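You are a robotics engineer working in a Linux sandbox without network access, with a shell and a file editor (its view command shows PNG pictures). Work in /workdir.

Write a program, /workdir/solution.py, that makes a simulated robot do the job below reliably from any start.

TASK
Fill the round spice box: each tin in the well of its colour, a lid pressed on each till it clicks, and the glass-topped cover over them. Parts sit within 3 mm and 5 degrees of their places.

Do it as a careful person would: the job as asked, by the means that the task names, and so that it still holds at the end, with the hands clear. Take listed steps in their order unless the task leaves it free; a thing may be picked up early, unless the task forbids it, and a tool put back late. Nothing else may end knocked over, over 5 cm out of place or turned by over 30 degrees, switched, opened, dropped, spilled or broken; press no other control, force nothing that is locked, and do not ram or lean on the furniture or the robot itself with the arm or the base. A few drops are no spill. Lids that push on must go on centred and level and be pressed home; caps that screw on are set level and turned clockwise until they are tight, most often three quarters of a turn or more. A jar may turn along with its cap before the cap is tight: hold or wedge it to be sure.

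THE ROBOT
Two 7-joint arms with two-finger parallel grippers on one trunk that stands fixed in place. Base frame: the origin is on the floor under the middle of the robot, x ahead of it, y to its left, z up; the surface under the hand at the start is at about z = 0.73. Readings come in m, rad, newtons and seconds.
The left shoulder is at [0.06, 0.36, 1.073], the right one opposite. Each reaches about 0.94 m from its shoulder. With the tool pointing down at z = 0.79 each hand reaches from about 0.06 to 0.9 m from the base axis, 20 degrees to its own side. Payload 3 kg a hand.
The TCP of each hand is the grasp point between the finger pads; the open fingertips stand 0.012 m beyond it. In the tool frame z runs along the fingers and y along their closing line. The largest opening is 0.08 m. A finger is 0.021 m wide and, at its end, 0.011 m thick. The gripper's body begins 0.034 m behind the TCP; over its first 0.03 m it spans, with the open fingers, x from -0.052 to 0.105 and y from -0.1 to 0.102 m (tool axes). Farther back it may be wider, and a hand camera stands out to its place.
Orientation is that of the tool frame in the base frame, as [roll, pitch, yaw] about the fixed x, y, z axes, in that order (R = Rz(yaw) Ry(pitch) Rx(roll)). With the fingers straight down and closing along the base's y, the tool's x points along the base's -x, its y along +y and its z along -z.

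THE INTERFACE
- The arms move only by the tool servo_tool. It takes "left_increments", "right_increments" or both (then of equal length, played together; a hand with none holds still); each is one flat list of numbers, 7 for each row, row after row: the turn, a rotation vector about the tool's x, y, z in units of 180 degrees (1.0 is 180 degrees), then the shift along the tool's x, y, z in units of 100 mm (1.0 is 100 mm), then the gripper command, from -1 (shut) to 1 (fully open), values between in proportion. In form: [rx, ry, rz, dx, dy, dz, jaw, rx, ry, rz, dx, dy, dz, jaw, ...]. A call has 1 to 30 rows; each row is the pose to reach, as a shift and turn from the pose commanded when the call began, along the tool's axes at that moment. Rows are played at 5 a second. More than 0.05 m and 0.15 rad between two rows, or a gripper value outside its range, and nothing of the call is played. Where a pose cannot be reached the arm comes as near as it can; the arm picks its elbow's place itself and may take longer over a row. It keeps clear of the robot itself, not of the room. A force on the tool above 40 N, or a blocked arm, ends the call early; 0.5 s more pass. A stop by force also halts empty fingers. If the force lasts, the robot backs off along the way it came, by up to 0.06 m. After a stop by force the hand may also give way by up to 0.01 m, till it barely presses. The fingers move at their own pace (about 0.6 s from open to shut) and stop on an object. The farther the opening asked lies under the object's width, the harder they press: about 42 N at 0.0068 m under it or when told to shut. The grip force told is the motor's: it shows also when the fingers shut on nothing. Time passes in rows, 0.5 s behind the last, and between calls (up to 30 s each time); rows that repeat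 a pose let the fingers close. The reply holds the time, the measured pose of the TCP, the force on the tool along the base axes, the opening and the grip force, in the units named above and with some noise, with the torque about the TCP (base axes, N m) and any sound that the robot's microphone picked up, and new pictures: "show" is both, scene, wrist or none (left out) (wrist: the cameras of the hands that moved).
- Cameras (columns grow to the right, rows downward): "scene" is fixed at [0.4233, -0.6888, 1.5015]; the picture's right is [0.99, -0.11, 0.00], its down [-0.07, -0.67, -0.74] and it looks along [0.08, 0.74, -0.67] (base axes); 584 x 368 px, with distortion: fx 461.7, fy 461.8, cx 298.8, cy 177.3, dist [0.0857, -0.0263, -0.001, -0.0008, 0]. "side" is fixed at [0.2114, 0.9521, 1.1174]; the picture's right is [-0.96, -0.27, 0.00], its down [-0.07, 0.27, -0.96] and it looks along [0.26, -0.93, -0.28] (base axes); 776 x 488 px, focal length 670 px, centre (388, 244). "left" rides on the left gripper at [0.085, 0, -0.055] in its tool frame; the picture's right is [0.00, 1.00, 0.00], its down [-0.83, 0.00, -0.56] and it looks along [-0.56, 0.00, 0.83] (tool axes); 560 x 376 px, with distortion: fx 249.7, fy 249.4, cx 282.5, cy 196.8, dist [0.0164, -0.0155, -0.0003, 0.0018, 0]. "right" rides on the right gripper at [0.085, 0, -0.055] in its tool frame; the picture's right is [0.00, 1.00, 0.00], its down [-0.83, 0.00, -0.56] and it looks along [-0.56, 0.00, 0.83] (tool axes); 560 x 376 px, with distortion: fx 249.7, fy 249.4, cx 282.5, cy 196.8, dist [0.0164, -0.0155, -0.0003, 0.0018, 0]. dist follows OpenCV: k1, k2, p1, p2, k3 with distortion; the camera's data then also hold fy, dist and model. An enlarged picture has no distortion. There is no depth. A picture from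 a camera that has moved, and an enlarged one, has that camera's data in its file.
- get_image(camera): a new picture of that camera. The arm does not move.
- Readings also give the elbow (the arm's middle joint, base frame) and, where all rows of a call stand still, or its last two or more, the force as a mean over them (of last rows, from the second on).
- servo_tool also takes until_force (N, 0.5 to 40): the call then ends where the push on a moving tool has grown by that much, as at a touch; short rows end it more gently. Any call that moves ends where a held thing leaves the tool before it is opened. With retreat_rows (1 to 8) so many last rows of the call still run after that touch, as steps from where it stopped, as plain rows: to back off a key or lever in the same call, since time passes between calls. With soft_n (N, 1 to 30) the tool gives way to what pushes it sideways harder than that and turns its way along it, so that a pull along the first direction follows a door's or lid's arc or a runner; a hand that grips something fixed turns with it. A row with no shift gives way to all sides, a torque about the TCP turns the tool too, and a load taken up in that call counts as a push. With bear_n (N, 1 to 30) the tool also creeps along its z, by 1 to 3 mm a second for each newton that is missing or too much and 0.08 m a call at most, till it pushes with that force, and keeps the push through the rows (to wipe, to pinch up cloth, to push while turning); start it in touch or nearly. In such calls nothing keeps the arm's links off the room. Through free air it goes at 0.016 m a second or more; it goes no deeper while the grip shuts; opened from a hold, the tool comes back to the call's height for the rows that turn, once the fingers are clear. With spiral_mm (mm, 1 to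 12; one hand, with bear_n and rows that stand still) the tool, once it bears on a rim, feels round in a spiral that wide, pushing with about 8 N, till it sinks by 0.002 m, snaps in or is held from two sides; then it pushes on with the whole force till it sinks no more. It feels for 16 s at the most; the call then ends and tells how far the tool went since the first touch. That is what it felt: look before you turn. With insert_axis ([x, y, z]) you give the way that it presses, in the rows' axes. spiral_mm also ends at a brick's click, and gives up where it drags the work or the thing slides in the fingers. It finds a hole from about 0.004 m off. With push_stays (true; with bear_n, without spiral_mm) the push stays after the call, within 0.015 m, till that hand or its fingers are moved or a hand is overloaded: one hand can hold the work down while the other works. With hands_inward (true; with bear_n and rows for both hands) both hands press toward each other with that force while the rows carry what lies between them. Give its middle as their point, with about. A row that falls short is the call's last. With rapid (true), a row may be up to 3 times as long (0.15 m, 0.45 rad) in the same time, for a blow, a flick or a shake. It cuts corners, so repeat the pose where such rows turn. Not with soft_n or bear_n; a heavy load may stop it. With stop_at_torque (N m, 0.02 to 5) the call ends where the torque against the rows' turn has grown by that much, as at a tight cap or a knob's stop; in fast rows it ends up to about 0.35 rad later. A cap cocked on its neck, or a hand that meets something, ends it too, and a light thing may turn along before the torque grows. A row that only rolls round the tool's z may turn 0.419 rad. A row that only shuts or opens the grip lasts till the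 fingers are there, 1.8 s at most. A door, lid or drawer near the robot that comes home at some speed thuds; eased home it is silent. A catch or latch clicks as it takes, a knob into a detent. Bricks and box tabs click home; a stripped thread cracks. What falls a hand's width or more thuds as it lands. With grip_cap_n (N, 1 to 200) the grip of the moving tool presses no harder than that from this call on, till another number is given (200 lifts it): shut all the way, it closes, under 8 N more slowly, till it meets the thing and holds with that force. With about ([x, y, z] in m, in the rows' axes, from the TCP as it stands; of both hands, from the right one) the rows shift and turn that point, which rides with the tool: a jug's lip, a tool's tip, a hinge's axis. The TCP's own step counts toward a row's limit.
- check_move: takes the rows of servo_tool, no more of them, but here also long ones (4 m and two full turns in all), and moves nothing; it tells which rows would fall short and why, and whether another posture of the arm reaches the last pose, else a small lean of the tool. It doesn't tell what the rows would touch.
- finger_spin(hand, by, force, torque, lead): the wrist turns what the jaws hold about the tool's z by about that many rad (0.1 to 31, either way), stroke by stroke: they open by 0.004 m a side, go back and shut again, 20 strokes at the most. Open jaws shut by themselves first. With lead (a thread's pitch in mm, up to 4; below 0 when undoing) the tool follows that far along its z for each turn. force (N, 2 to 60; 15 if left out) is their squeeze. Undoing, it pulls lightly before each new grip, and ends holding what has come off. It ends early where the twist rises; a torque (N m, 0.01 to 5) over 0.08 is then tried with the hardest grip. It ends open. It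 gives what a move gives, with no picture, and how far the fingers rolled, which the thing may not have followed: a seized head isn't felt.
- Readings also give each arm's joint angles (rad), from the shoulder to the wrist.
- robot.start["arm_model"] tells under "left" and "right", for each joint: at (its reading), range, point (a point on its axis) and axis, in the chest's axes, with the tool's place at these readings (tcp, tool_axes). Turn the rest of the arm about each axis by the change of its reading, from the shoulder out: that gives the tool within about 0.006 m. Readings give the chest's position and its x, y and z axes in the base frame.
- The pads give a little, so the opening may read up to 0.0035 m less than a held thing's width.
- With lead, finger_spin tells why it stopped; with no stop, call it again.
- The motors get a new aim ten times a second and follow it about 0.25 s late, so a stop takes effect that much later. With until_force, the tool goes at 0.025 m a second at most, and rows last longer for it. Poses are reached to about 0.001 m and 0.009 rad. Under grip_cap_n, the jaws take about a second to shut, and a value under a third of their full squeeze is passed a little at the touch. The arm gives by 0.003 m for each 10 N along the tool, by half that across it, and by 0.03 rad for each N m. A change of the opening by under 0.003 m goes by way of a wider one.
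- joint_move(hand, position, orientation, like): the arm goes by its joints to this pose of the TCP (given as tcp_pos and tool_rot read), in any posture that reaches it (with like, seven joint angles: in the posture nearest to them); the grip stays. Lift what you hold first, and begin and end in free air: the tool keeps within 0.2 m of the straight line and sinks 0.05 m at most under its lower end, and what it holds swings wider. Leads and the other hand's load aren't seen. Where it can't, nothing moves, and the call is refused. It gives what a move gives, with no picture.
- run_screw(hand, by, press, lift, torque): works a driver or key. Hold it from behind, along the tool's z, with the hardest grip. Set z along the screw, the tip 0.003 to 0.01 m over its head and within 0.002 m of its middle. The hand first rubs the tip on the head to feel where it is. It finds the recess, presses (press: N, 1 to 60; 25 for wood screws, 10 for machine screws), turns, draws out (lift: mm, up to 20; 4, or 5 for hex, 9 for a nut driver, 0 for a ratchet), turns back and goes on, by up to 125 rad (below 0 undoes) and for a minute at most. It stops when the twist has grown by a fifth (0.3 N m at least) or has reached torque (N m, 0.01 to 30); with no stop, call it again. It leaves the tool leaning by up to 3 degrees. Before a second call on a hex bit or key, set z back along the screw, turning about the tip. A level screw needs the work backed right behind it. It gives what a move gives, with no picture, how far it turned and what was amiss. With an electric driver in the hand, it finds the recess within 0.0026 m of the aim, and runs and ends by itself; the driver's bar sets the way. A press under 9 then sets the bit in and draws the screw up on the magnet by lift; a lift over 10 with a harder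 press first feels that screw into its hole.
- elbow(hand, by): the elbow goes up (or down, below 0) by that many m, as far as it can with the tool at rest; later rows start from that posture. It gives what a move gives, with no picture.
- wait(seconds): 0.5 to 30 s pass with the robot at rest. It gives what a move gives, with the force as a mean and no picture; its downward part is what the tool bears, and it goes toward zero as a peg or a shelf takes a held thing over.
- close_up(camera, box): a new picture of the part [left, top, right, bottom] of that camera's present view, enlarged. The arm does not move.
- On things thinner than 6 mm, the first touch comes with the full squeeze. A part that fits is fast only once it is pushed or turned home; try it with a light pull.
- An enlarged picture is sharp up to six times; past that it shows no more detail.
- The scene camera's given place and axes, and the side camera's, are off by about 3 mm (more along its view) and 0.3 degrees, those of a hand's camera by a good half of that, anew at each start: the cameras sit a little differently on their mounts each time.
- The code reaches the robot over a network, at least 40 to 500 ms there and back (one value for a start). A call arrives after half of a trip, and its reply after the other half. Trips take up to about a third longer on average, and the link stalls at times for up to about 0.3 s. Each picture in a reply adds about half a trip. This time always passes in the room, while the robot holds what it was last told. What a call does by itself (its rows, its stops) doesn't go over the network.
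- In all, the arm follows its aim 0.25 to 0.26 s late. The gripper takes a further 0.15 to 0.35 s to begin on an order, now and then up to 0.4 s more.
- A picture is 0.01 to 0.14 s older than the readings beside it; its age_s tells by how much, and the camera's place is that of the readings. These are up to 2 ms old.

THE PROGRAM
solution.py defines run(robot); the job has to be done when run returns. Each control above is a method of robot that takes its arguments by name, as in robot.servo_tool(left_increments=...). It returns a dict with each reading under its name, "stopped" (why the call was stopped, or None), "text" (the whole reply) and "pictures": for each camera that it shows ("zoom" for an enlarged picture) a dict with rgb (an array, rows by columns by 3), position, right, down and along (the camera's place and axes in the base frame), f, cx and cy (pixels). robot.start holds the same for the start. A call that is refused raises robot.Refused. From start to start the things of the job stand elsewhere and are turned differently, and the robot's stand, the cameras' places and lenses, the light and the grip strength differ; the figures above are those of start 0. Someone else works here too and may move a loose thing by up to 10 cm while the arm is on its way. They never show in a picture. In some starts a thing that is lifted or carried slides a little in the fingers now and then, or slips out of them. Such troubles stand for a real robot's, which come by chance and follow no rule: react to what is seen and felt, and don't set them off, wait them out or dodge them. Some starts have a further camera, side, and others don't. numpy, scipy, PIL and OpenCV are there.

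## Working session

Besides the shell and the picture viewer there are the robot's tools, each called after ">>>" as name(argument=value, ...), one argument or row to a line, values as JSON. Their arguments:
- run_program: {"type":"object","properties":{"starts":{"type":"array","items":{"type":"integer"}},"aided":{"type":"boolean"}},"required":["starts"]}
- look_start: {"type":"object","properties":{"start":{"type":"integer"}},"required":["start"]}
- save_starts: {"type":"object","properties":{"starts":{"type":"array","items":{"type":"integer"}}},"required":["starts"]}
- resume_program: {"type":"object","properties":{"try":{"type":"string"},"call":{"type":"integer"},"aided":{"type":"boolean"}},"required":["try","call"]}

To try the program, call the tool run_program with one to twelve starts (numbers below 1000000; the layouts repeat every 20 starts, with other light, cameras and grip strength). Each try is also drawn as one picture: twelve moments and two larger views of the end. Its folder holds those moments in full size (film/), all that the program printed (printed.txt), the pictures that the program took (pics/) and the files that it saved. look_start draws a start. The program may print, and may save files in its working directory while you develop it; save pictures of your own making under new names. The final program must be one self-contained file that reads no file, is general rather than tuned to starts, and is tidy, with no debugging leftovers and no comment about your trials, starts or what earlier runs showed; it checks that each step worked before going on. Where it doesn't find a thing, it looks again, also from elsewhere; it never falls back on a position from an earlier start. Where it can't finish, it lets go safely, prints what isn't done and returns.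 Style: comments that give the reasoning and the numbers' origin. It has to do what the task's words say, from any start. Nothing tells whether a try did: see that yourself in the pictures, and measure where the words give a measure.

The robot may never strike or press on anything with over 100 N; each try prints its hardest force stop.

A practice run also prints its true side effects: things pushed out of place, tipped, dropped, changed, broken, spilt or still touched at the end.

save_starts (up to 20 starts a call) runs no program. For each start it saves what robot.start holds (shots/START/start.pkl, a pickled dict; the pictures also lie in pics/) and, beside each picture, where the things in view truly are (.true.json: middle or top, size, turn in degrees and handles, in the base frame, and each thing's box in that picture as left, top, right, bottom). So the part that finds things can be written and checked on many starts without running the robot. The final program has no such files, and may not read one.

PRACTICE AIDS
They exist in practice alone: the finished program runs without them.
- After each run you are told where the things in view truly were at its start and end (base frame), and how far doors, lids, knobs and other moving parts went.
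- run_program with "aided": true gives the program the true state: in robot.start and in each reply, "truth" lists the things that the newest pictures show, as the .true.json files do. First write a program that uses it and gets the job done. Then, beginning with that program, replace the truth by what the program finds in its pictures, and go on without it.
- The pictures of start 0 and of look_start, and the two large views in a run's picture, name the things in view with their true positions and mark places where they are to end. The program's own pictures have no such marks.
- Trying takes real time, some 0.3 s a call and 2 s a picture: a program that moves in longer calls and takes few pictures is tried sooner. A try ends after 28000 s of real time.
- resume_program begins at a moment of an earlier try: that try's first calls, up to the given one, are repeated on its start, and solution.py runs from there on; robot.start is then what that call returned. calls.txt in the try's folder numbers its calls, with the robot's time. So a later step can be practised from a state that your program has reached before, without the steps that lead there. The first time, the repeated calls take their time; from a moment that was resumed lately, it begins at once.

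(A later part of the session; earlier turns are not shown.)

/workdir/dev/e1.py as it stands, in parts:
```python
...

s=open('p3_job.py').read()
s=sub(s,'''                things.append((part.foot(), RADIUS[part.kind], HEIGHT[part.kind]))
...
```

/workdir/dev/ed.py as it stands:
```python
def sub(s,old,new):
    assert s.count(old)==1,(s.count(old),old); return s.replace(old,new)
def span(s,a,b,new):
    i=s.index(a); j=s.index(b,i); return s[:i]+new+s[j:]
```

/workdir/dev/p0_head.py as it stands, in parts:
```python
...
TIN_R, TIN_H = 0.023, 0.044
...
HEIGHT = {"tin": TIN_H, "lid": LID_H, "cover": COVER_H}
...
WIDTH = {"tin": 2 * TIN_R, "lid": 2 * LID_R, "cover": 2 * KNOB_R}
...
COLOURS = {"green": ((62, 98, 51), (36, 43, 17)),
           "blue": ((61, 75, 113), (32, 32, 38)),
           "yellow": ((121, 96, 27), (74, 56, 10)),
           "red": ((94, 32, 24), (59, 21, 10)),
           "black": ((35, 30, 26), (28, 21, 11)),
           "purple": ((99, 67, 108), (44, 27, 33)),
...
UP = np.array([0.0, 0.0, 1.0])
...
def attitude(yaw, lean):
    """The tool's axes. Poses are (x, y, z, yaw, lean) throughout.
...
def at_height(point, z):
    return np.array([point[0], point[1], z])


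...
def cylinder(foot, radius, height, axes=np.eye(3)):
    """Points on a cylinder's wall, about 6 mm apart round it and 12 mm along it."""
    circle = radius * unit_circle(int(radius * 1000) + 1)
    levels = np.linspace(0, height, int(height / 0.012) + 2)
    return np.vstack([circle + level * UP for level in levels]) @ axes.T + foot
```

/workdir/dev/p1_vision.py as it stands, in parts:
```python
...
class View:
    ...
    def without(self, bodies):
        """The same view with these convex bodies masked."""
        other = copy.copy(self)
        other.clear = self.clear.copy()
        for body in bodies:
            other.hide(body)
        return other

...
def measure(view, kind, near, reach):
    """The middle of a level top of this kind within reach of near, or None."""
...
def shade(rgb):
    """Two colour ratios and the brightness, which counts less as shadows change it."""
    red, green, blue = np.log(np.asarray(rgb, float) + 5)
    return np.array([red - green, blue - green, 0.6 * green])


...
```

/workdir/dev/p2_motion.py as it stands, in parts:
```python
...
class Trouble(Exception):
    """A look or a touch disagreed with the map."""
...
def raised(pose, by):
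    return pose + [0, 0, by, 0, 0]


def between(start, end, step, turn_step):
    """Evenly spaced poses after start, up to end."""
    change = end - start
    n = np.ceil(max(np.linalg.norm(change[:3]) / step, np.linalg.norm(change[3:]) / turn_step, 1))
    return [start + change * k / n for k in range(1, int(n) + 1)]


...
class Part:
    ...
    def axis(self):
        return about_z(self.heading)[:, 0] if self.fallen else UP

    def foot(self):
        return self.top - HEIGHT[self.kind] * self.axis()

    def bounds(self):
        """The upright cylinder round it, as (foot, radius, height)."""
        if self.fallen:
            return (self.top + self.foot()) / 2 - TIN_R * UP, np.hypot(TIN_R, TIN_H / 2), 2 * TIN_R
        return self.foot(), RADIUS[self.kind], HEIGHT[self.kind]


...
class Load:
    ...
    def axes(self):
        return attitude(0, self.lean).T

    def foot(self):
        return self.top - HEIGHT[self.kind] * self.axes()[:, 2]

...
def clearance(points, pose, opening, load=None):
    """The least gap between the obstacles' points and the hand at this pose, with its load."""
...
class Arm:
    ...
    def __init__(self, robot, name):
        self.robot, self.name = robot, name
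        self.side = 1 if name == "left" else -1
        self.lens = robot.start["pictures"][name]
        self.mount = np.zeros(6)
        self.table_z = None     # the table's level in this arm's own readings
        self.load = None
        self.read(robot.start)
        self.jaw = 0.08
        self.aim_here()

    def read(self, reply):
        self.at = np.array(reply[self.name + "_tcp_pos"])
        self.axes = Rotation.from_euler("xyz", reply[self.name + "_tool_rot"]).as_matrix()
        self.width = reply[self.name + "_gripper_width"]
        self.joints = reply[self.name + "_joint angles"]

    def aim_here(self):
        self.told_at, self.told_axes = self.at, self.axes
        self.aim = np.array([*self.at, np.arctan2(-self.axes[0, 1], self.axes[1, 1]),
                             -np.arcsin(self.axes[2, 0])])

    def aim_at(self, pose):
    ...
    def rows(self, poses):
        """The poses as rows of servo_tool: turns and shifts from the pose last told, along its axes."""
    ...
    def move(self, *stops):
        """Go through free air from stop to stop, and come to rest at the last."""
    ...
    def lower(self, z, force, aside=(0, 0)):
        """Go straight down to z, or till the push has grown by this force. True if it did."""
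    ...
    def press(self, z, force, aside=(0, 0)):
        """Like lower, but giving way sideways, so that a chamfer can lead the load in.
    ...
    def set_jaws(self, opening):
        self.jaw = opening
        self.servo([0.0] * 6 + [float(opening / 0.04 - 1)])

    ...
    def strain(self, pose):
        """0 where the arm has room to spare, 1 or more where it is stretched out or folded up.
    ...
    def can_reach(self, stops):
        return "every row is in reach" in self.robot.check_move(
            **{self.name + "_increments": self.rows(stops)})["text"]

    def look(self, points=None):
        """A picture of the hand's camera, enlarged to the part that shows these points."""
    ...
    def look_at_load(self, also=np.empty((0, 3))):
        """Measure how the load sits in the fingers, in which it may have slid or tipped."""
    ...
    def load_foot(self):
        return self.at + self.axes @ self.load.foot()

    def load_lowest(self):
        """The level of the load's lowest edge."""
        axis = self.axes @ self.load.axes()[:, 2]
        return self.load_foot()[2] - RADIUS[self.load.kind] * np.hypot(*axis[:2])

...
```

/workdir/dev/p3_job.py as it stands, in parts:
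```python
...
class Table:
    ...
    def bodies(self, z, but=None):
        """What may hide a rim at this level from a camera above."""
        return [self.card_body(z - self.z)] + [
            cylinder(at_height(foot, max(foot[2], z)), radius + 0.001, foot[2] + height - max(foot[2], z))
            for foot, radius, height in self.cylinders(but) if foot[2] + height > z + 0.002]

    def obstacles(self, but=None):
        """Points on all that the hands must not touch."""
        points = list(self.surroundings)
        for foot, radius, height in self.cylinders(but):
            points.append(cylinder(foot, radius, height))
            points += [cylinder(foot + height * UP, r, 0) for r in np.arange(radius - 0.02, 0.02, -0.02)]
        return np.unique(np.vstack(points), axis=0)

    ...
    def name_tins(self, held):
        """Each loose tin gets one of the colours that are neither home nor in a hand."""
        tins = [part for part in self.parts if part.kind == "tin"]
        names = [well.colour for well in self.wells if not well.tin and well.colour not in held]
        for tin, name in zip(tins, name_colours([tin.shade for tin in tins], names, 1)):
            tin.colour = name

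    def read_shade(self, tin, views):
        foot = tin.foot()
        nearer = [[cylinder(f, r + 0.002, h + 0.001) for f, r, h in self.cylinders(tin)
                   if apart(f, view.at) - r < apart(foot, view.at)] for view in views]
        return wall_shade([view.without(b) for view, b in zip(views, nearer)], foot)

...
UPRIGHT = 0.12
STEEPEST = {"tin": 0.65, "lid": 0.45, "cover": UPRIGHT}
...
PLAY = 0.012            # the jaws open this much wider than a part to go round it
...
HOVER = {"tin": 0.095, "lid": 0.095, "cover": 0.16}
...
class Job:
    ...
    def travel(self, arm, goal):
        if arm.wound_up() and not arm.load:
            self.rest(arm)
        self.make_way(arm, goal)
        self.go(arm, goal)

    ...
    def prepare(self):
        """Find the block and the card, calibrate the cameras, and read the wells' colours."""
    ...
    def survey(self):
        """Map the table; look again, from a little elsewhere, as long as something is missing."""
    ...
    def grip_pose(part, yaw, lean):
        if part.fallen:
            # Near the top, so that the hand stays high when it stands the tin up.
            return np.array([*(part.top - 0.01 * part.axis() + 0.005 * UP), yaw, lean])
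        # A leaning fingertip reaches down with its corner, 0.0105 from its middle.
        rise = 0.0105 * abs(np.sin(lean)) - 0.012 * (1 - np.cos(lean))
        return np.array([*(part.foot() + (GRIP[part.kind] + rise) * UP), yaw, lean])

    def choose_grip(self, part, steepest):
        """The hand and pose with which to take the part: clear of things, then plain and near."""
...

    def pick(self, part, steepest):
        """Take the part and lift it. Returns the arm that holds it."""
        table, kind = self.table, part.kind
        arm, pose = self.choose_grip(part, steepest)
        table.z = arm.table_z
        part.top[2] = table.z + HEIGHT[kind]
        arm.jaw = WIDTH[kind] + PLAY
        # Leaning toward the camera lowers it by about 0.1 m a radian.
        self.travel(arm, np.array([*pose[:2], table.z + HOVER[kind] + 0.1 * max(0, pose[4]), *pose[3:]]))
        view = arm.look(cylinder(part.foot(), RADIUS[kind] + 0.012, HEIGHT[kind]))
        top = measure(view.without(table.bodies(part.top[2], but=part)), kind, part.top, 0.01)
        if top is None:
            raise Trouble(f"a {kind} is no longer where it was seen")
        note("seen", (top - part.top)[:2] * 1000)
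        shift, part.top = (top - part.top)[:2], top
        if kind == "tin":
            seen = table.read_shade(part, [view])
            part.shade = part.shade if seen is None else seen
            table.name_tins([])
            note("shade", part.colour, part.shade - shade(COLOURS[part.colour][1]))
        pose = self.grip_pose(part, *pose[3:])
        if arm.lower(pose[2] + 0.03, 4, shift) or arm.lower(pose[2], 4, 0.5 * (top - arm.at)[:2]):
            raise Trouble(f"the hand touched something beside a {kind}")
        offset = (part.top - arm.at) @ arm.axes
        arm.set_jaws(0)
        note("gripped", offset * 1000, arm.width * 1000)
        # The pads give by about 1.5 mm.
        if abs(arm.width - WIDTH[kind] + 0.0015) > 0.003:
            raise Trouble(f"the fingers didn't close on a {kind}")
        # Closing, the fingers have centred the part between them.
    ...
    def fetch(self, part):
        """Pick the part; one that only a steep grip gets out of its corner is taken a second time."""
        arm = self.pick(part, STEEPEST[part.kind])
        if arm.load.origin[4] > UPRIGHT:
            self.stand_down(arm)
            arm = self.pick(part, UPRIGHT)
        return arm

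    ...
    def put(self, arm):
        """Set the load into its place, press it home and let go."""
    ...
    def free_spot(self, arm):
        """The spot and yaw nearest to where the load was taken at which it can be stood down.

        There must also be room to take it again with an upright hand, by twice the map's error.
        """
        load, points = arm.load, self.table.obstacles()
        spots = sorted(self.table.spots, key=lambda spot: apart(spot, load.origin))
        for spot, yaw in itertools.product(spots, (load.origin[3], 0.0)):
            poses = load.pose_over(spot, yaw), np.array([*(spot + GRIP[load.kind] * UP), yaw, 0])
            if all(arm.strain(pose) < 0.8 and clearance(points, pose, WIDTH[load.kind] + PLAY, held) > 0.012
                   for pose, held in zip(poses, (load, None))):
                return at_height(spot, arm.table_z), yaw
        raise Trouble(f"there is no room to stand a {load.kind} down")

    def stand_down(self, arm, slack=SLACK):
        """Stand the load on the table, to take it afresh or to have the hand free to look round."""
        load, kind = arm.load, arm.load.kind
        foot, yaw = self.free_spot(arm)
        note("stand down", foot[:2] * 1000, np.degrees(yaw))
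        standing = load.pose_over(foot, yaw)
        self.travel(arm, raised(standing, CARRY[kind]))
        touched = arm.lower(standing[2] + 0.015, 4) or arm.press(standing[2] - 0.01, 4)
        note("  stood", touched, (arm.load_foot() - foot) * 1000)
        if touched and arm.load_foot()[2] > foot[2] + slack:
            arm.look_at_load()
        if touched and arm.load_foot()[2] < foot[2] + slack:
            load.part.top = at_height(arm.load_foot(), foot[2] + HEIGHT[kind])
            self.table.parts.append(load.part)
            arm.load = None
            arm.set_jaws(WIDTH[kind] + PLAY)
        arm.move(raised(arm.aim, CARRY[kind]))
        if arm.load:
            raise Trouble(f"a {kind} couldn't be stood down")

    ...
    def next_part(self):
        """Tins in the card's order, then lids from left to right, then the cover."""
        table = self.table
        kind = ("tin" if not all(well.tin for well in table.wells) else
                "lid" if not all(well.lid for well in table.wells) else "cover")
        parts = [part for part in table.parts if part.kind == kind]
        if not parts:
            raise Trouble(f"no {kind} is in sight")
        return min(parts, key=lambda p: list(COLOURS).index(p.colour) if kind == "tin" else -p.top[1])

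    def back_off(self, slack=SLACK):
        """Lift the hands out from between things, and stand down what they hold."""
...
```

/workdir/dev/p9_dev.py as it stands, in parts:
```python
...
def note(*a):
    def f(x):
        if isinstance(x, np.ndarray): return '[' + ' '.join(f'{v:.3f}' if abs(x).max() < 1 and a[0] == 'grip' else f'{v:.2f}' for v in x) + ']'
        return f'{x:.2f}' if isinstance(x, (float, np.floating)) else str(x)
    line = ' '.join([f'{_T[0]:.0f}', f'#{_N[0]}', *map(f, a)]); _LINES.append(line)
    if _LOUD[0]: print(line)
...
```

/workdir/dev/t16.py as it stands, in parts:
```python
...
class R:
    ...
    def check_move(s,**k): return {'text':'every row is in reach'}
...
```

```bash
cd /workdir/dev && cat > e2.py <<'E'
from ed import *
s=open('p3_job.py').read()
s=span(s,'''        table.z = arm.table_z
        part.top[2] = table.z + HEIGHT[kind]
''','''        if arm.lower(pose[2] + 0.03, 4, shift)''','''        table.z = arm.table_z
        part.top[2] = table.z + (TIN_R if part.fallen else HEIGHT[kind])
        arm.jaw = WIDTH[kind] + PLAY
        # Leaning toward the camera lowers it by about 0.1 m a radian.
        self.travel(arm, np.array([*pose[:2], table.z + HOVER[kind] + 0.1 * max(0, pose[4]), *pose[3:]]))
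        shift = self.find_again(arm, part)
        pose = self.grip_pose(part, *pose[3:])
''')
s=sub(s,"arm.lower(pose[2], 4, 0.5 * (top - arm.at)[:2])","arm.lower(pose[2], 4, 0.5 * (pose[:2] - arm.at[:2]))")
s=sub(s,'''    def pick(self, part, steepest):
''','''    def find_again(self, arm, part):
        """Measure the part from close above. Returns how far that is from its place on the map."""
        table, (foot, radius, height) = self.table, part.bounds()
        view = arm.look(cylinder(foot, radius + 0.012, height))
        clear = view.without(table.bodies(part.top[2], but=part))
        top = (measure_fallen(clear, part.top, part.heading) if part.fallen else
               measure(clear, part.kind, part.top, 0.01))
        if top is None:
            raise Trouble(f"a {part.kind} is no longer where it was seen")
        note("seen", (top - part.top)[:2] * 1000)
        shift, part.top = (top - part.top)[:2], top
        if part.kind == "tin" and not part.fallen:
            seen = table.read_shade(part, [view])
            part.shade = part.shade if seen is None else seen
            table.name_tins([])
            note("shade", part.colour, part.shade - shade(COLOURS[part.colour][1]))
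        return shift

    def pick(self, part, steepest):
''')
s=sub(s,'''        """Pick the part; one that only a steep grip gets out of its corner is taken a second time."""
        arm = self.pick(part, STEEPEST[part.kind])
        if arm.load.origin[4] > UPRIGHT:
''','''        """Pick the part. If it has fallen or needs a steep grip, stand it down and take it again."""
        arm = self.pick(part, STEEPEST[part.kind])
        if part.fallen or arm.load.origin[4] > UPRIGHT:
''')
s=sub(s,'''        for spot, yaw in itertools.product(spots, (load.origin[3], 0.0)):
''','''        # Leaning far over, the wrist only stays clear of the table with the hand straight ahead.
        yaws = [0.0] if load.part.fallen else [load.origin[3], 0.0]
        for spot, yaw in itertools.product(spots, yaws):
''')
s=sub(s,'''        if touched and arm.load_foot()[2] > foot[2] + slack:
            arm.look_at_load()
        if touched and arm.load_foot()[2] < foot[2] + slack:
            load.part.top = at_height(arm.load_foot(), foot[2] + HEIGHT[kind])
''','''        if touched and arm.load_lowest() > foot[2] + slack:
            arm.look_at_load()
        if touched and arm.load_lowest() < foot[2] + slack:
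            load.part.top, load.part.heading = at_height(arm.load_foot(), foot[2] + HEIGHT[kind]), None
''')
s=sub(s,'''        return min(parts, key=lambda p: list(COLOURS).index(p.colour) if kind == "tin" else -p.top[1])
''','''        # A fallen tin comes last, when there is most room round it.
        return min(parts, key=lambda p: (p.fallen, list(COLOURS).index(p.colour) if p.colour else -p.top[1]))
''')
open('p3_job.py','w').write(s)
E
python3 e2.py
cat > p8_topple.py <<'E'


# ---- practice only: lay some tins on their sides
def _topple(job, rng, near):
    global LEANS
    table, keep = job.table, LEANS
    tins = [p for p in table.parts if p.kind == "tin" and not p.fallen]
    want = _WANT[:]
    order = sorted(tins, key=lambda p: (p.colour not in want, rng.random()))
    LEANS = (0.55, 0.65)
    try:
        for part in order:
            try:
                job.choose_grip(part, 0.65)
            except Trouble:
                continue
            arm = job.pick(part, 0.65); break
        else:
            return None
    finally:
        LEANS = keep
    if part.colour in _WANT: _WANT.remove(part.colour)
    load, points = arm.load, table.obstacles()
    lean = load.lean - 1.2
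    yaw = rng.uniform(-3.4, 1.4)
    for k in range(4000):
        if k % 400 == 399: yaw = rng.uniform(-3.4, 1.4)
        spot = np.array([rng.uniform(table.block[0] - 0.07, table.card[0] - 0.04), rng.uniform(table.block[1] - 0.1, table.spots[:, 1].max()), table.z])
        mid = load.top - 0.022 * load.axes()[:, 2]
        pose = np.array([*(spot + 0.0295 * UP - attitude(yaw, lean) @ mid), yaw, lean])
        gap = clearance(points, pose, 0.058, load)
        if arm.strain(pose) < 0.7 and 0.005 < gap < near and clearance(points, raised(pose, 0.07), 0.058, load) > 0.005 and arm.can_reach([raised(pose, 0.07), pose]): break
    else:
        job.stand_down(arm); return None
    job.travel(arm, raised(pose, 0.07))
    arm.lower(pose[2] + 0.012, 4) or arm.press(pose[2] - 0.01, 3)
    arm.load = None; arm.set_jaws(0.056); arm.move(raised(arm.aim, 0.07))
    part.heading = (yaw + np.pi) % (2 * np.pi) - np.pi
    part.top = spot + TIN_R * UP + 0.024 * part.axis(); table.parts.append(part)
    note("TOPPLED", part.colour, spot[:2] * 1000, np.degrees(part.heading))
    return part
_WANT = []
def _seeded(robot):
    return np.random.default_rng(int(robot.start["pictures"]["scene"]["rgb"].sum()))
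E
cat > p8_data.py <<'E'

def measure_fallen(view, top, heading):
    return top
def run(robot):
    job, rng = Job(robot), _seeded(robot)
    _WANT.extend(["yellow", "black", "white"] if rng.random() < 0.5 else ["red", "purple", "green", "blue"])
    job.prepare(); job.survey()
    fallen = []
    for k in range(4):
        try:
            p = _topple(job, rng, 0.03)
        except Trouble as t:
            note("TROUBLE", t); print(t); return
        if p: fallen.append(p)
    note("SURVEY")
    for a in job.arms: a.jaw = 0.08
    keep = job.table.parts[:]
    job.survey()
    job.table.parts = keep
    for p in fallen:
        t = [x for _, _, r in robot.log for x in (r.get("truth") or []) if x["name"].startswith(p.colour)][-1]
        note("TRUTH", p.colour, np.array(t["centre"]) * 1000, np.degrees(p.heading), (np.array(t["centre"]) - (p.top + p.foot()) / 2) * 1000)
        p.top = np.array(t["centre"]) + 0.022 * p.axis()
    for p in fallen:
        note("FETCH", p.colour)
        try:
            job.put(job.fetch(p))
        except Trouble as t:
            note("TROUBLE", t); print(t); job.back_off()
E
cat p0_head.py p1_vision.py p2_motion.py p3_job.py p8_topple.py p8_data.py p9_dev.py > ../solution.py; python3 -m py_compile ../solution.py; python3 - <<'E'
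import json,glob
print(json.load(open(glob.glob('/workdir/shots/1/pics/*scene.true.json')[0]))['things'][1])
E
grep -l truth /workdir/runs/00*/solution.py | head -3; grep -h "truth" /workdir/runs/00*/solution.py | sort -u | head
```

```text
{'name': 'green cardamom tin', 'centre': [0.456, 0.15, 0.752], 'size': [0.046, 0.046, 0.044], 'yaw': -125.0, 'tilt': 0, 'foot_top_z': [0.73, 0.774], 'box': [283, 214, 303, 240]}
/workdir/runs/003_start0/solution.py
/workdir/runs/004_start0/solution.py
/workdir/runs/005_start0/solution.py
        T = {t['name']: t for v in robot.start['truth'].values() for t in (v['things'] if isinstance(v,dict) else v)}
    T = {t['name']: t for t in robot.start['truth']}
    T = {t['name']: t for t in robot.start['truth']} if isinstance(robot.start['truth'], list) else None
    pickle.dump((log,robot.start['truth']), open('log.pkl','wb'))
    print(type(robot.start['truth']), str(robot.start['truth'])[:400])
    return [(t['centre'],t['tilt']) for t in r['truth'] if t['name'].startswith(name)]
```

>>> run_program(
  starts=[21],
  aided=true,
)

```text
start 21: the program ran to its end; ended at 275 s after 158 calls; force stops 0; side effects: none; picture: runs/028_start21/film.png
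truly, at the start (base frame, m): round spice block middle [0.465, -0.014, 0.745], turned -94.0 degrees; green cardamom tin middle [0.456, 0.15, 0.752], turned -125.0 degrees; red cloves tin middle [0.61, 0.242, 0.752], turned 26.0 degrees; yellow ginger tin middle [0.364, 0.264, 0.752], turned -171.0 degrees; blue cinnamon tin middle [0.532, 0.153, 0.752], turned -75.0 degrees; white pepper tin middle [0.358, 0.186, 0.752], turned -53.0 degrees; purple fennel tin middle [0.453, 0.241, 0.752], turned -66.0 degrees; black nutmeg tin middle [0.532, 0.261, 0.752], turned 52.0 degrees; glass-topped cover middle [0.433, -0.287, 0.768], turned -113.0 degrees; window lid middle [0.616, 0.145, 0.736], turned -98.0 degrees; window lid middle [0.645, 0.07, 0.736], turned 168.0 degrees; window lid middle [0.652, -0.011, 0.736], turned 77.0 degrees; window lid middle [0.636, -0.101, 0.736], turned 79.0 degrees; window lid middle [0.626, -0.181, 0.736], turned 95.0 degrees; window lid middle [0.621, -0.257, 0.736], turned 99.0 degrees; window lid middle [0.642, -0.337, 0.736], turned 40.0 degrees
truly, at the end (base frame, m): round spice block middle [0.465, -0.014, 0.745], turned -94.0 degrees; green cardamom tin middle [0.611, 0.021, 0.753], turned -27.0 degrees; red cloves tin middle [0.422, 0.179, 0.753], turned -171.0 degrees; yellow ginger tin middle [0.364, 0.264, 0.752], turned -171.0 degrees; blue cinnamon tin middle [0.6, 0.102, 0.753], turned -82.0 degrees; white pepper tin middle [0.358, 0.186, 0.752], turned -53.0 degrees; purple fennel tin middle [0.554, 0.178, 0.753], turned -90.0 degrees; black nutmeg tin middle [0.532, 0.261, 0.752], turned 52.0 degrees; glass-topped cover middle [0.433, -0.287, 0.768], turned -113.0 degrees; window lid middle [0.617, 0.148,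 0.736], turned -97.0 degrees; window lid middle [0.645, 0.07, 0.736], turned 168.0 degrees; window lid middle [0.652, -0.011, 0.736], turned 77.0 degrees; window lid middle [0.636, -0.101, 0.736], turned 79.0 degrees; window lid middle [0.626, -0.181, 0.736], turned 95.0 degrees; window lid middle [0.621, -0.257, 0.736], turned 99.0 degrees; window lid middle [0.642, -0.337, 0.736], turned 40.0 degrees
Not seen: tin
the left arm fell short
no grip on a tin is clear and in reach
the left arm fell short
the left arm fell short
troubles 4 calls 159 pictures 48 real 195s cpu 41s
```

```bash
cd /workdir && sed -n '/TOPPLED/p;/SURVEY/,$p' runs/028_start21/notes.txt | cut -c1-200; python3 - <<'E'
import pickle
L=pickle.load(open('runs/028_start21/log.pkl','rb'))
for i,(n,kw,r) in enumerate(L):
    if 'out of reach' in r['text'] and n=='servo_tool':
        print(i,[l for l in r['text'].split('\n') if 'reach' in l or 'left_joint' in l or 'left_tcp' in l or 'left_tool' in l]); print('  before',L[i-1][0],L[i-2][2].get('left_joint angles'))
E
```

```text
116 #61 TOPPLED green [605.89 10.80] 62.14
147 #76 TOPPLED blue [589.62 103.37] 10.46
180 #91 TOPPLED red [424.00 186.73] -80.45
211 #106 TOPPLED purple [562.17 173.89] 179.56
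211 #106 SURVEY
231 #126 card 0.90 [706.00 -34.00 0.00]
231 #126 edges 188.00 328.00 -373.00
231 #126 block 0.87 [464.50 -13.00 464.17] turn [1.76 5.58 5.35 6.24 4.89 5.11] tins [0.03 -0.06 -0.03 -0.04 0.02 -0.03 -0.03] lids [-0.09 0.01 0.06 -0.14 0.12 -0.09 -0.06]
231 #126 cover 1 [0.94]
231 #126 lid 7 [0.99, 0.99, 0.99, 0.98, 0.98, 0.97, 0.86]
231 #126 tin 7 [0.83, 0.75, 0.69, 0.66, 0.65, 0.58, 0.57, 0.57, 0.56]
256 #146 card 0.93 [706.00 -35.50 0.00]
256 #146 edges 188.00 330.00 -372.00
256 #146 block 0.87 [464.50 -13.00 446.71] turn [1.93 5.52 5.17 6.06 4.90 5.25] tins [0.04 -0.02 -0.03 0.17 0.01 0.12 0.04] lids [-0.01 -0.13 0.06 -0.24 0.09 0.04 -0.04]
256 #146 cover 1 [0.95]
256 #146 lid 7 [0.99, 0.99, 0.99, 0.98, 0.98, 0.91, 0.89]
256 #146 tin 7 [0.87, 0.79, 0.72, 0.7, 0.69, 0.61, 0.57, 0.56, 0.55]
256 #146 TRUTH green [611.00 21.00 753.00] 62.14 [4.17 8.43 0.06]
256 #146 TRUTH blue [600.00 102.00 753.00] 10.46 [8.41 -1.73 0.06]
256 #146 TRUTH red [422.00 179.00 753.00] -80.45 [-2.33 -5.75 0.06]
256 #146 TRUTH purple [554.00 178.00 753.00] 179.56 [-6.17 4.10 0.06]
256 #146 FETCH green
270 #148 grip tin green [0.621 0.040] left [-117.86 11.46] 3.08 0
271 #149 TROUBLE the left arm fell short
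271 #149 FETCH blue
271 #151 TROUBLE no grip on a tin is clear and in reach
271 #151 FETCH red
274 #155 TROUBLE the left arm fell short
274 #155 FETCH purple
275 #158 TROUBLE the left arm fell short
107 ['left_tcp_pos: [0.625, 0.2166, 0.9335]', 'left_tool_rot: [-3.138, -0.473, -1.396]', 'left_joint angles: [-1.182, 1.716, 1.655, 2.101, -1.435, 1.297, -3.644]', 'left hand out of reach, approached as far as the arm can: row 12 (row 12: joint 2, 7 at its end (1 is at the shoulder); short by 0.013 m and 0.14 rad)']
  before servo_tool [0.304, 0.52, 0.035, 2.244, -2.419, 0.319, -0.447]
109 ['left_tcp_pos: [0.623, 0.2173, 0.9345]', 'left_tool_rot: [-3.138, -0.472, -1.395]', 'left_joint angles: [-1.187, 1.714, 1.655, 2.108, -1.431, 1.297, -3.641]', 'left hand out of reach, approached as far as the arm can: row 1 (row 1: joint 2, 7 at its end (1 is at the shoulder); short by 0.027 m and 0.122 rad)']
  before get_image [-1.182, 1.716, 1.655, 2.101, -1.435, 1.297, -3.644]
111 ['left_tcp_pos: [0.6208, 0.2179, 0.9353]', 'left_tool_rot: [-3.14, -0.461, -1.403]', 'left_joint angles: [-1.185, 1.721, 1.663, 2.11, -1.436, 1.321, -3.644]', 'left hand out of reach, approached as far as the arm can: row 1 (row 1: joint 2, 7 at its end (1 is at the shoulder); short by 0.027 m and 0.122 rad)']
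  before get_image [-1.187, 1.714, 1.655, 2.108, -1.431, 1.297, -3.641]
113 ['left_tcp_pos: [0.6193, 0.2192, 0.9363]', 'left_tool_rot: [-3.14, -0.459, -1.403]', 'left_joint angles: [-1.192, 1.719, 1.665, 2.117, -1.433, 1.321, -3.643]', 'left hand out of reach, approached as far as the arm can: row 1 (row 1: joint 2, 7 at its end (1 is at the shoulder); short by 0.027 m and 0.122 rad)']
  before get_image [-1.185, 1.721, 1.663, 2.11, -1.436, 1.321, -3.644]
115 ['left_tcp_pos: [0.616, 0.2193, 0.9373]', 'left_tool_rot: [-3.142, -0.447, -1.412]', 'left_joint angles: [-1.192, 1.71, 1.669, 2.121, -1.428, 1.333, -3.646]', 'left hand out of reach, approached as far as the arm can: row 1 (row 1: joint 2, 7 at its end (1 is at the shoulder); short by 0.027 m and 0.122 rad)']
  before get_image [-1.192, 1.719, 1.665, 2.117, -1.433, 1.321, -3.643]
121 ['left_tcp_pos: [0.6146, 0.2211, 0.9379]', 'left_tool_rot: [-3.142, -0.448, -1.412]', 'left_joint angles: [-1.197, 1.723, 1.674, 2.128, -1.433, 1.344, -3.644]', 'left hand out of reach, approached as far as the arm can: row 1 (row 1: joint 2, 7 at its end (1 is at the shoulder); short by 0.027 m and 0.122 rad)']
  before get_image [-1.192, 1.709, 1.667, 2.121, -1.426, 1.33, -3.646]
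123 ['left_tcp_pos: [0.6116, 0.2211, 0.9391]', 'left_tool_rot: [-3.137, -0.44, -1.414]', 'left_joint angles: [-1.203, 1.716, 1.674, 2.138, -1.436, 1.344, -3.639]', 'left hand out of reach, approached as far as the arm can: row 1 (row 1: joint 2, 7 at its end (1 is at the shoulder); short by 0.027 m and 0.122 rad)']
  before get_image [-1.197, 1.723, 1.674, 2.128, -1.433, 1.344, -3.644]
127 ['left_tcp_pos: [0.6096, 0.222, 0.9389]', 'left_tool_rot: [3.14, -0.435, -1.419]', 'left_joint angles: [-1.204, 1.714, 1.676, 2.138, -1.426, 1.353, -3.646]', 'left hand out of reach, approached as far as the arm can: row 1 (row 1: joint 2, 7 at its end (1 is at the shoulder); short by 0.026 m and 0.122 rad)']
  before get_image [-1.203, 1.716, 1.674, 2.138, -1.436, 1.344, -3.639]
129 ['left_tcp_pos: [0.6073, 0.223, 0.9406]', 'left_tool_rot: [-3.138, -0.428, -1.422]', 'left_joint angles: [-1.208, 1.724, 1.684, 2.147, -1.44, 1.37, -3.641]', 'left hand out of reach, approached as far as the arm can: row 1 (row 1: joint 2, 7 at its end (1 is at the shoulder); short by 0.026 m and 0.122 rad)']
  before get_image [-1.204, 1.714, 1.676, 2.138, -1.426, 1.353, -3.646]
131 ['left_tcp_pos: [0.6055, 0.2239, 0.9413]', 'left_tool_rot: [-3.138, -0.428, -1.422]', 'left_joint angles: [-1.213, 1.723, 1.686, 2.154, -1.436, 1.372, -3.639]', 'left hand out of reach, approached as far as the arm can: row 1 (row 1: joint 2, 7 at its end (1 is at the shoulder); short by 0.026 m and 0.122 rad)']
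  before get_image [-1.208, 1.724, 1.684, 2.147, -1.44, 1.37, -3.641]
133 ['left_tcp_pos: [0.6036, 0.2242, 0.9414]', 'left_tool_rot: [-3.14, -0.415, -1.429]', 'left_joint angles: [-1.211, 1.716, 1.688, 2.155, -1.431, 1.381, -3.643]', 'left hand out of reach, approached as far as the arm can: row 1 (row 1: joint 2, 7 at its end (1 is at the shoulder); short by 0.026 m and 0.122 rad)']
  before get_image [-1.213, 1.723, 1.686, 2.154, -1.436, 1.372, -3.639]
135 ['left_tcp_pos: [0.6008, 0.2255, 0.9426]', 'left_tool_rot: [-3.14, -0.415, -1.429]', 'left_joint angles: [-1.22, 1.716, 1.688, 2.164, -1.429, 1.381, -3.641]', 'left hand out of reach, approached as far as the arm can: row 1 (row 1: joint 2, 7 at its end (1 is at the shoulder); short by 0.027 m and 0.122 rad)']
  before get_image [-1.211, 1.716, 1.688, 2.155, -1.431, 1.381, -3.643]
141 ['left_tcp_pos: [0.5995, 0.2264, 0.9436]', 'left_tool_rot: [-3.135, -0.408, -1.441]', 'left_joint angles: [-1.222, 1.717, 1.693, 2.168, -1.435, 1.393, -3.648]', 'left hand out of reach, approached as far as the arm can: row 1 (row 1: joint 2, 7 at its end (1 is at the shoulder); short by 0.026 m and 0.122 rad)']
  before get_image [-1.22, 1.714, 1.688, 2.164, -1.428, 1.381, -3.641]
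143 ['left_tcp_pos: [0.5963, 0.2267, 0.9444]', 'left_tool_rot: [3.142, -0.403, -1.437]', 'left_joint angles: [-1.225, 1.714, 1.696, 2.173, -1.424, 1.4, -3.643]', 'left hand out of reach, approached as far as the arm can: row 1 (row 1: joint 2, 7 at its end (1 is at the shoulder); short by 0.026 m and 0.122 rad)']
  before get_image [-1.222, 1.717, 1.693, 2.168, -1.435, 1.393, -3.648]
149 ['left_tcp_pos: [0.5949, 0.2278, 0.9451]', 'left_tool_rot: [3.14, -0.403, -1.438]', 'left_joint angles: [-1.227, 1.723, 1.702, 2.178, -1.429, 1.41, -3.641]', 'left hand out of reach, approached as far as the arm can: row 1 (row 1: joint 2, 7 at its end (1 is at the shoulder); short by 0.025 m and 0.122 rad)']
  before check_move [-1.223, 1.712, 1.695, 2.171, -1.424, 1.398, -3.644]
155 ['left_tcp_pos: [0.5924, 0.228, 0.9459]', 'left_tool_rot: [-3.136, -0.396, -1.449]', 'left_joint angles: [-1.232, 1.717, 1.703, 2.187, -1.429, 1.414, -3.646]', 'left hand out of reach, approached as far as the arm can: row 1 (row 1: joint 2, 7 at its end (1 is at the shoulder); short by 0.026 m and 0.122 rad)']
  before check_move None
158 ['left_tcp_pos: [0.5907, 0.2291, 0.9459]', 'left_tool_rot: [3.138, -0.391, -1.445]', 'left_joint angles: [-1.234, 1.714, 1.703, 2.187, -1.422, 1.419, -3.643]', 'left hand out of reach, approached as far as the arm can: row 1 (row 1: joint 2, 7 at its end (1 is at the shoulder); short by 0.025 m and 0.122 rad)']
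  before check_move None
```

View /workdir/runs/028_start21/film.png

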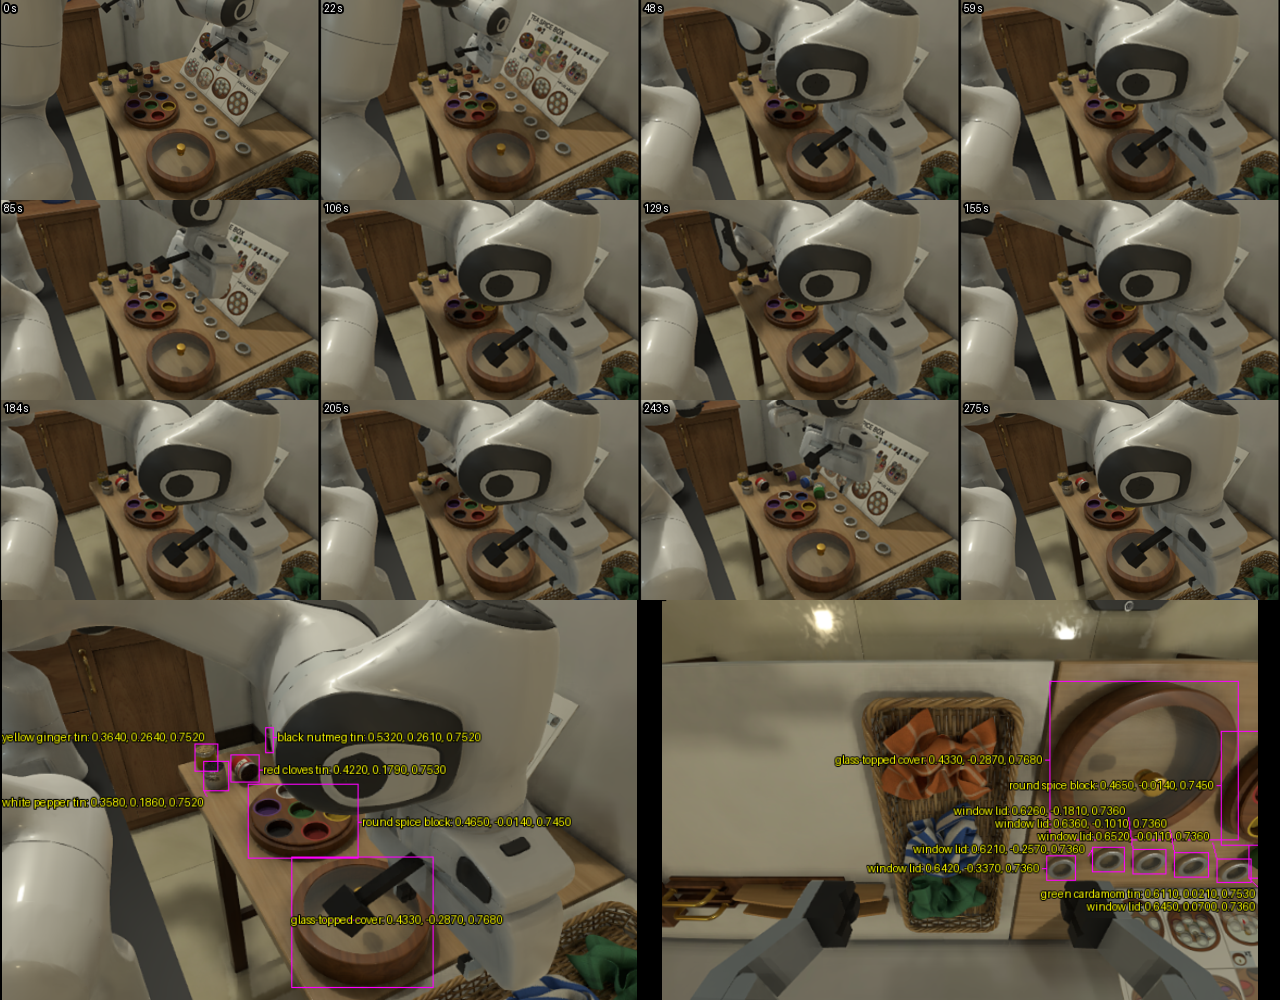

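```bash
cd /workdir/dev && cat > e3.py <<'E'
from ed import *
s=open('p2_motion.py').read()
s=sub(s,'''        self.jaw = 0.08
        self.aim_here()
''','''        self.jaw, self.aim = 0.08, np.zeros(5)
        self.aim_here()
''')
s=sub(s,'''        self.aim = np.array([*self.at, np.arctan2(-self.axes[0, 1], self.axes[1, 1]),
                             -np.arcsin(self.axes[2, 0])])
''','''        # The yaw counts on past half a turn, so that the wrist goes back the way it came.
        _, yaw = np.unwrap([self.aim[3], np.arctan2(-self.axes[0, 1], self.axes[1, 1])])
        self.aim = np.array([*self.at, yaw, -np.arcsin(self.axes[2, 0])])
''')
s=sub(s,'''        return "every row is in reach" in self.robot.check_move(
            **{self.name + "_increments": self.rows(stops)})["text"]
''','''        rows = self.rows(between(self.aim, stops[0], 1.0, 2.0) + stops[1:])
        return "every row is in reach" in self.robot.check_move(**{self.name + "_increments": rows})["text"]
''')
open('p2_motion.py','w').write(s)
s=open('p8_data.py').read()
s=sub(s,"    job.survey()\n    job.table.parts = keep","    job.survey()\n    job.table.parts = keep")
open('p8_data.py','w').write(s)
E
python3 e3.py; cat > data.sh <<'E'
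cd /workdir/dev; cat p0_head.py p1_vision.py p2_motion.py p3_job.py p8_topple.py $1 p9_dev.py > ../solution.py; python3 -m py_compile ../solution.py
E
sh data.sh p8_data.py
```

```text
(no output)
```

>>> run_program(
  starts=[21,22,23],
  aided=true,
)

```text
start 21: the program ran to its end; ended at 501 s after 256 calls; force stops 0; side effects: none; picture: runs/029_start21/film.png
truly, at the start (base frame, m): round spice block middle [0.465, -0.014, 0.745], turned -94.0 degrees; green cardamom tin middle [0.456, 0.15, 0.752], turned -125.0 degrees; red cloves tin middle [0.61, 0.242, 0.752], turned 26.0 degrees; yellow ginger tin middle [0.364, 0.264, 0.752], turned -171.0 degrees; blue cinnamon tin middle [0.532, 0.153, 0.752], turned -75.0 degrees; white pepper tin middle [0.358, 0.186, 0.752], turned -53.0 degrees; purple fennel tin middle [0.453, 0.241, 0.752], turned -66.0 degrees; black nutmeg tin middle [0.532, 0.261, 0.752], turned 52.0 degrees; glass-topped cover middle [0.433, -0.287, 0.768], turned -113.0 degrees; window lid middle [0.616, 0.145, 0.736], turned -98.0 degrees; window lid middle [0.645, 0.07, 0.736], turned 168.0 degrees; window lid middle [0.652, -0.011, 0.736], turned 77.0 degrees; window lid middle [0.636, -0.101, 0.736], turned 79.0 degrees; window lid middle [0.626, -0.181, 0.736], turned 95.0 degrees; window lid middle [0.621, -0.257, 0.736], turned 99.0 degrees; window lid middle [0.642, -0.337, 0.736], turned 40.0 degrees
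truly, at the end (base frame, m): round spice block middle [0.465, -0.014, 0.745], turned -94.0 degrees; green cardamom tin middle [0.608, 0.02, 0.753], turned -75.0 degrees; red cloves tin middle [0.46, -0.081, 0.764], turned 124.0 degrees; yellow ginger tin middle [0.364, 0.264, 0.752], turned -171.0 degrees; blue cinnamon tin middle [0.404, 0.139, 0.752], turned -52.0 degrees; white pepper tin middle [0.358, 0.186, 0.752], turned -53.0 degrees; purple fennel tin middle [0.409, 0.025, 0.764], turned -157.0 degrees; black nutmeg tin middle [0.482, 0.246, 0.752], turned 55.0 degrees; glass-topped cover middle [0.433, -0.287, 0.768], turned -113.0 degrees; window lid middle [0.616, 0.145, 0.736], turned -98.0 degrees; window lid middle [0.647, 0.071, 0.736], turned 169.0 degrees; window lid middle [0.652, -0.012, 0.736], turned 77.0 degrees; window lid middle [0.636, -0.101, 0.736], turned 79.0 degrees; window lid middle [0.626, -0.181, 0.736], turned 95.0 degrees; window lid middle [0.621, -0.257, 0.736], turned 99.0 degrees; window lid middle [0.642, -0.337, 0.736], turned 40.0 degrees
Not seen: tin, tin, tin, tin
Not seen: tin, tin, tin, tin
Not seen: tin, tin, tin, tin
there is no room to stand a tin down
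there is no room to stand a tin down
troubles 2 calls 257 pictures 68 real 382s cpu 67s

start 22: the program ran to its end; ended at 467 s after 205 calls; force stops 0; side effects: none; picture: runs/029_start22/film.png
truly, at the start (base frame, m): round spice block middle [0.451, 0.079, 0.745], turned -93.0 degrees; green cardamom tin middle [0.458, 0.245, 0.752], turned -120.0 degrees; red cloves tin middle [0.73, 0.364, 0.752], turned 63.0 degrees; yellow ginger tin middle [0.361, 0.35, 0.752], turned -131.0 degrees; blue cinnamon tin middle [0.544, 0.24, 0.752], turned -74.0 degrees; white pepper tin middle [0.377, 0.256, 0.752], turned -88.0 degrees; purple fennel tin middle [0.459, 0.331, 0.752], turned 169.0 degrees; black nutmeg tin middle [0.572, 0.313, 0.752], turned 102.0 degrees; glass-topped cover middle [0.469, -0.157, 0.768], turned -89.0 degrees; window lid middle [0.626, 0.239, 0.736], turned 75.0 degrees; window lid middle [0.618, 0.16, 0.736], turned 104.0 degrees; window lid middle [0.621, 0.078, 0.736], turned 89.0 degrees; window lid middle [0.63, 0.007, 0.736], turned 90.0 degrees; window lid middle [0.626, -0.082, 0.736], turned 92.0 degrees; window lid middle [0.628, -0.204, 0.736], turned 97.0 degrees; window lid middle [0.733, -0.229, 0.736], turned 136.0 degrees
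truly, at the end (base frame, m): round spice block middle [0.451, 0.079, 0.745], turned -93.0 degrees; green cardamom tin middle [0.446, 0.263, 0.753], turned -87.0 degrees; red cloves tin middle [0.487, 0.387, 0.752], turned 176.0 degrees; yellow ginger tin middle [0.361, 0.35, 0.752], turned -131.0 degrees; blue cinnamon tin middle [0.54, 0.205, 0.753], turned -102.0 degrees; white pepper tin middle [0.377, 0.256, 0.752], turned -88.0 degrees; purple fennel tin middle [0.666, 0.055, 0.753], turned -132.0 degrees; black nutmeg tin middle [0.572, 0.313, 0.752], turned 102.0 degrees; glass-topped cover middle [0.469, -0.157, 0.768], turned -89.0 degrees; window lid middle [0.626, 0.239, 0.736], turned 75.0 degrees; window lid middle [0.618, 0.16, 0.736], turned 104.0 degrees; window lid middle [0.621, 0.078, 0.736], turned 88.0 degrees; window lid middle [0.635, 0.009, 0.736], turned 93.0 degrees; window lid middle [0.626, -0.082, 0.736], turned 92.0 degrees; window lid middle [0.628, -0.204, 0.736], turned 97.0 degrees; window lid middle [0.733, -0.229, 0.736], turned 136.0 degrees
Not seen: tin, tin, tin, tin
Not seen: tin, tin, tin, tin
Not seen: tin, tin, tin
there is no room to stand a tin down
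there is no room to stand a tin down
there is no room to stand a tin down
the hand touched something beside a tin
troubles 4 calls 206 pictures 62 real 349s cpu 68s

start 23: the program ran to its end; ended at 553 s after 240 calls; force stops 0; side effects: sp nutmeg is still touched; picture: runs/029_start23/film.png
truly, at the start (base frame, m): round spice block middle [0.388, 0.035, 0.745], turned -84.0 degrees; green cardamom tin middle [0.407, 0.236, 0.752], turned -116.0 degrees; red cloves tin middle [0.644, 0.275, 0.752], turned -10.0 degrees; yellow ginger tin middle [0.319, 0.289, 0.752], turned -113.0 degrees; blue cinnamon tin middle [0.493, 0.197, 0.752], turned -87.0 degrees; white pepper tin middle [0.309, 0.199, 0.752], turned -65.0 degrees; purple fennel tin middle [0.403, 0.308, 0.752], turned -89.0 degrees; black nutmeg tin middle [0.518, 0.275, 0.752], turned -65.0 degrees; glass-topped cover middle [0.402, -0.223, 0.768], turned -86.0 degrees; window lid middle [0.585, 0.193, 0.736], turned 102.0 degrees; window lid middle [0.556, 0.111, 0.736], turned 88.0 degrees; window lid middle [0.587, 0.041, 0.736], turned 94.0 degrees; window lid middle [0.555, -0.034, 0.736], turned 100.0 degrees; window lid middle [0.581, -0.299, 0.736], turned -116.0 degrees; window lid middle [0.576, -0.143, 0.736], turned 95.0 degrees; window lid middle [0.685, -0.284, 0.736], turned 49.0 degrees
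truly, at the end (base frame, m): round spice block middle [0.388, 0.035, 0.745], turned -84.0 degrees; green cardamom tin middle [0.388, 0.035, 0.764], turned -171.0 degrees; red cloves tin middle [0.644, 0.275, 0.752], turned -10.0 degrees; yellow ginger tin middle [0.357, 0.22, 0.753], turned -165.0 degrees; blue cinnamon tin middle [0.493, 0.197, 0.752], turned -87.0 degrees; white pepper tin middle [0.536, 0.054, 0.753], turned -27.0 degrees; purple fennel tin middle [0.403, 0.308, 0.752], turned -89.0 degrees; black nutmeg tin middle [0.357, 0.52, 1.016], turned 171.0 degrees; glass-topped cover middle [0.402, -0.223, 0.768], turned -86.0 degrees; window lid middle [0.585, 0.193, 0.736], turned 102.0 degrees; window lid middle [0.556, 0.111, 0.736], turned 88.0 degrees; window lid middle [0.59, 0.04, 0.736], turned 93.0 degrees; window lid middle [0.556, -0.032, 0.736], turned 100.0 degrees; window lid middle [0.581, -0.299, 0.736], turned -116.0 degrees; window lid middle [0.576, -0.143, 0.736], turned 95.0 degrees; window lid middle [0.685, -0.284, 0.736], turned 49.0 degrees
Not seen: tin, tin, tin, tin
Not seen: tin, tin, tin, tin
Not seen: tin, tin, tin, tin
there is no room to stand a tin down
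there is no room to stand a tin down
there is no room to stand a tin down
troubles 3 calls 241 pictures 65 real 402s cpu 70s
```

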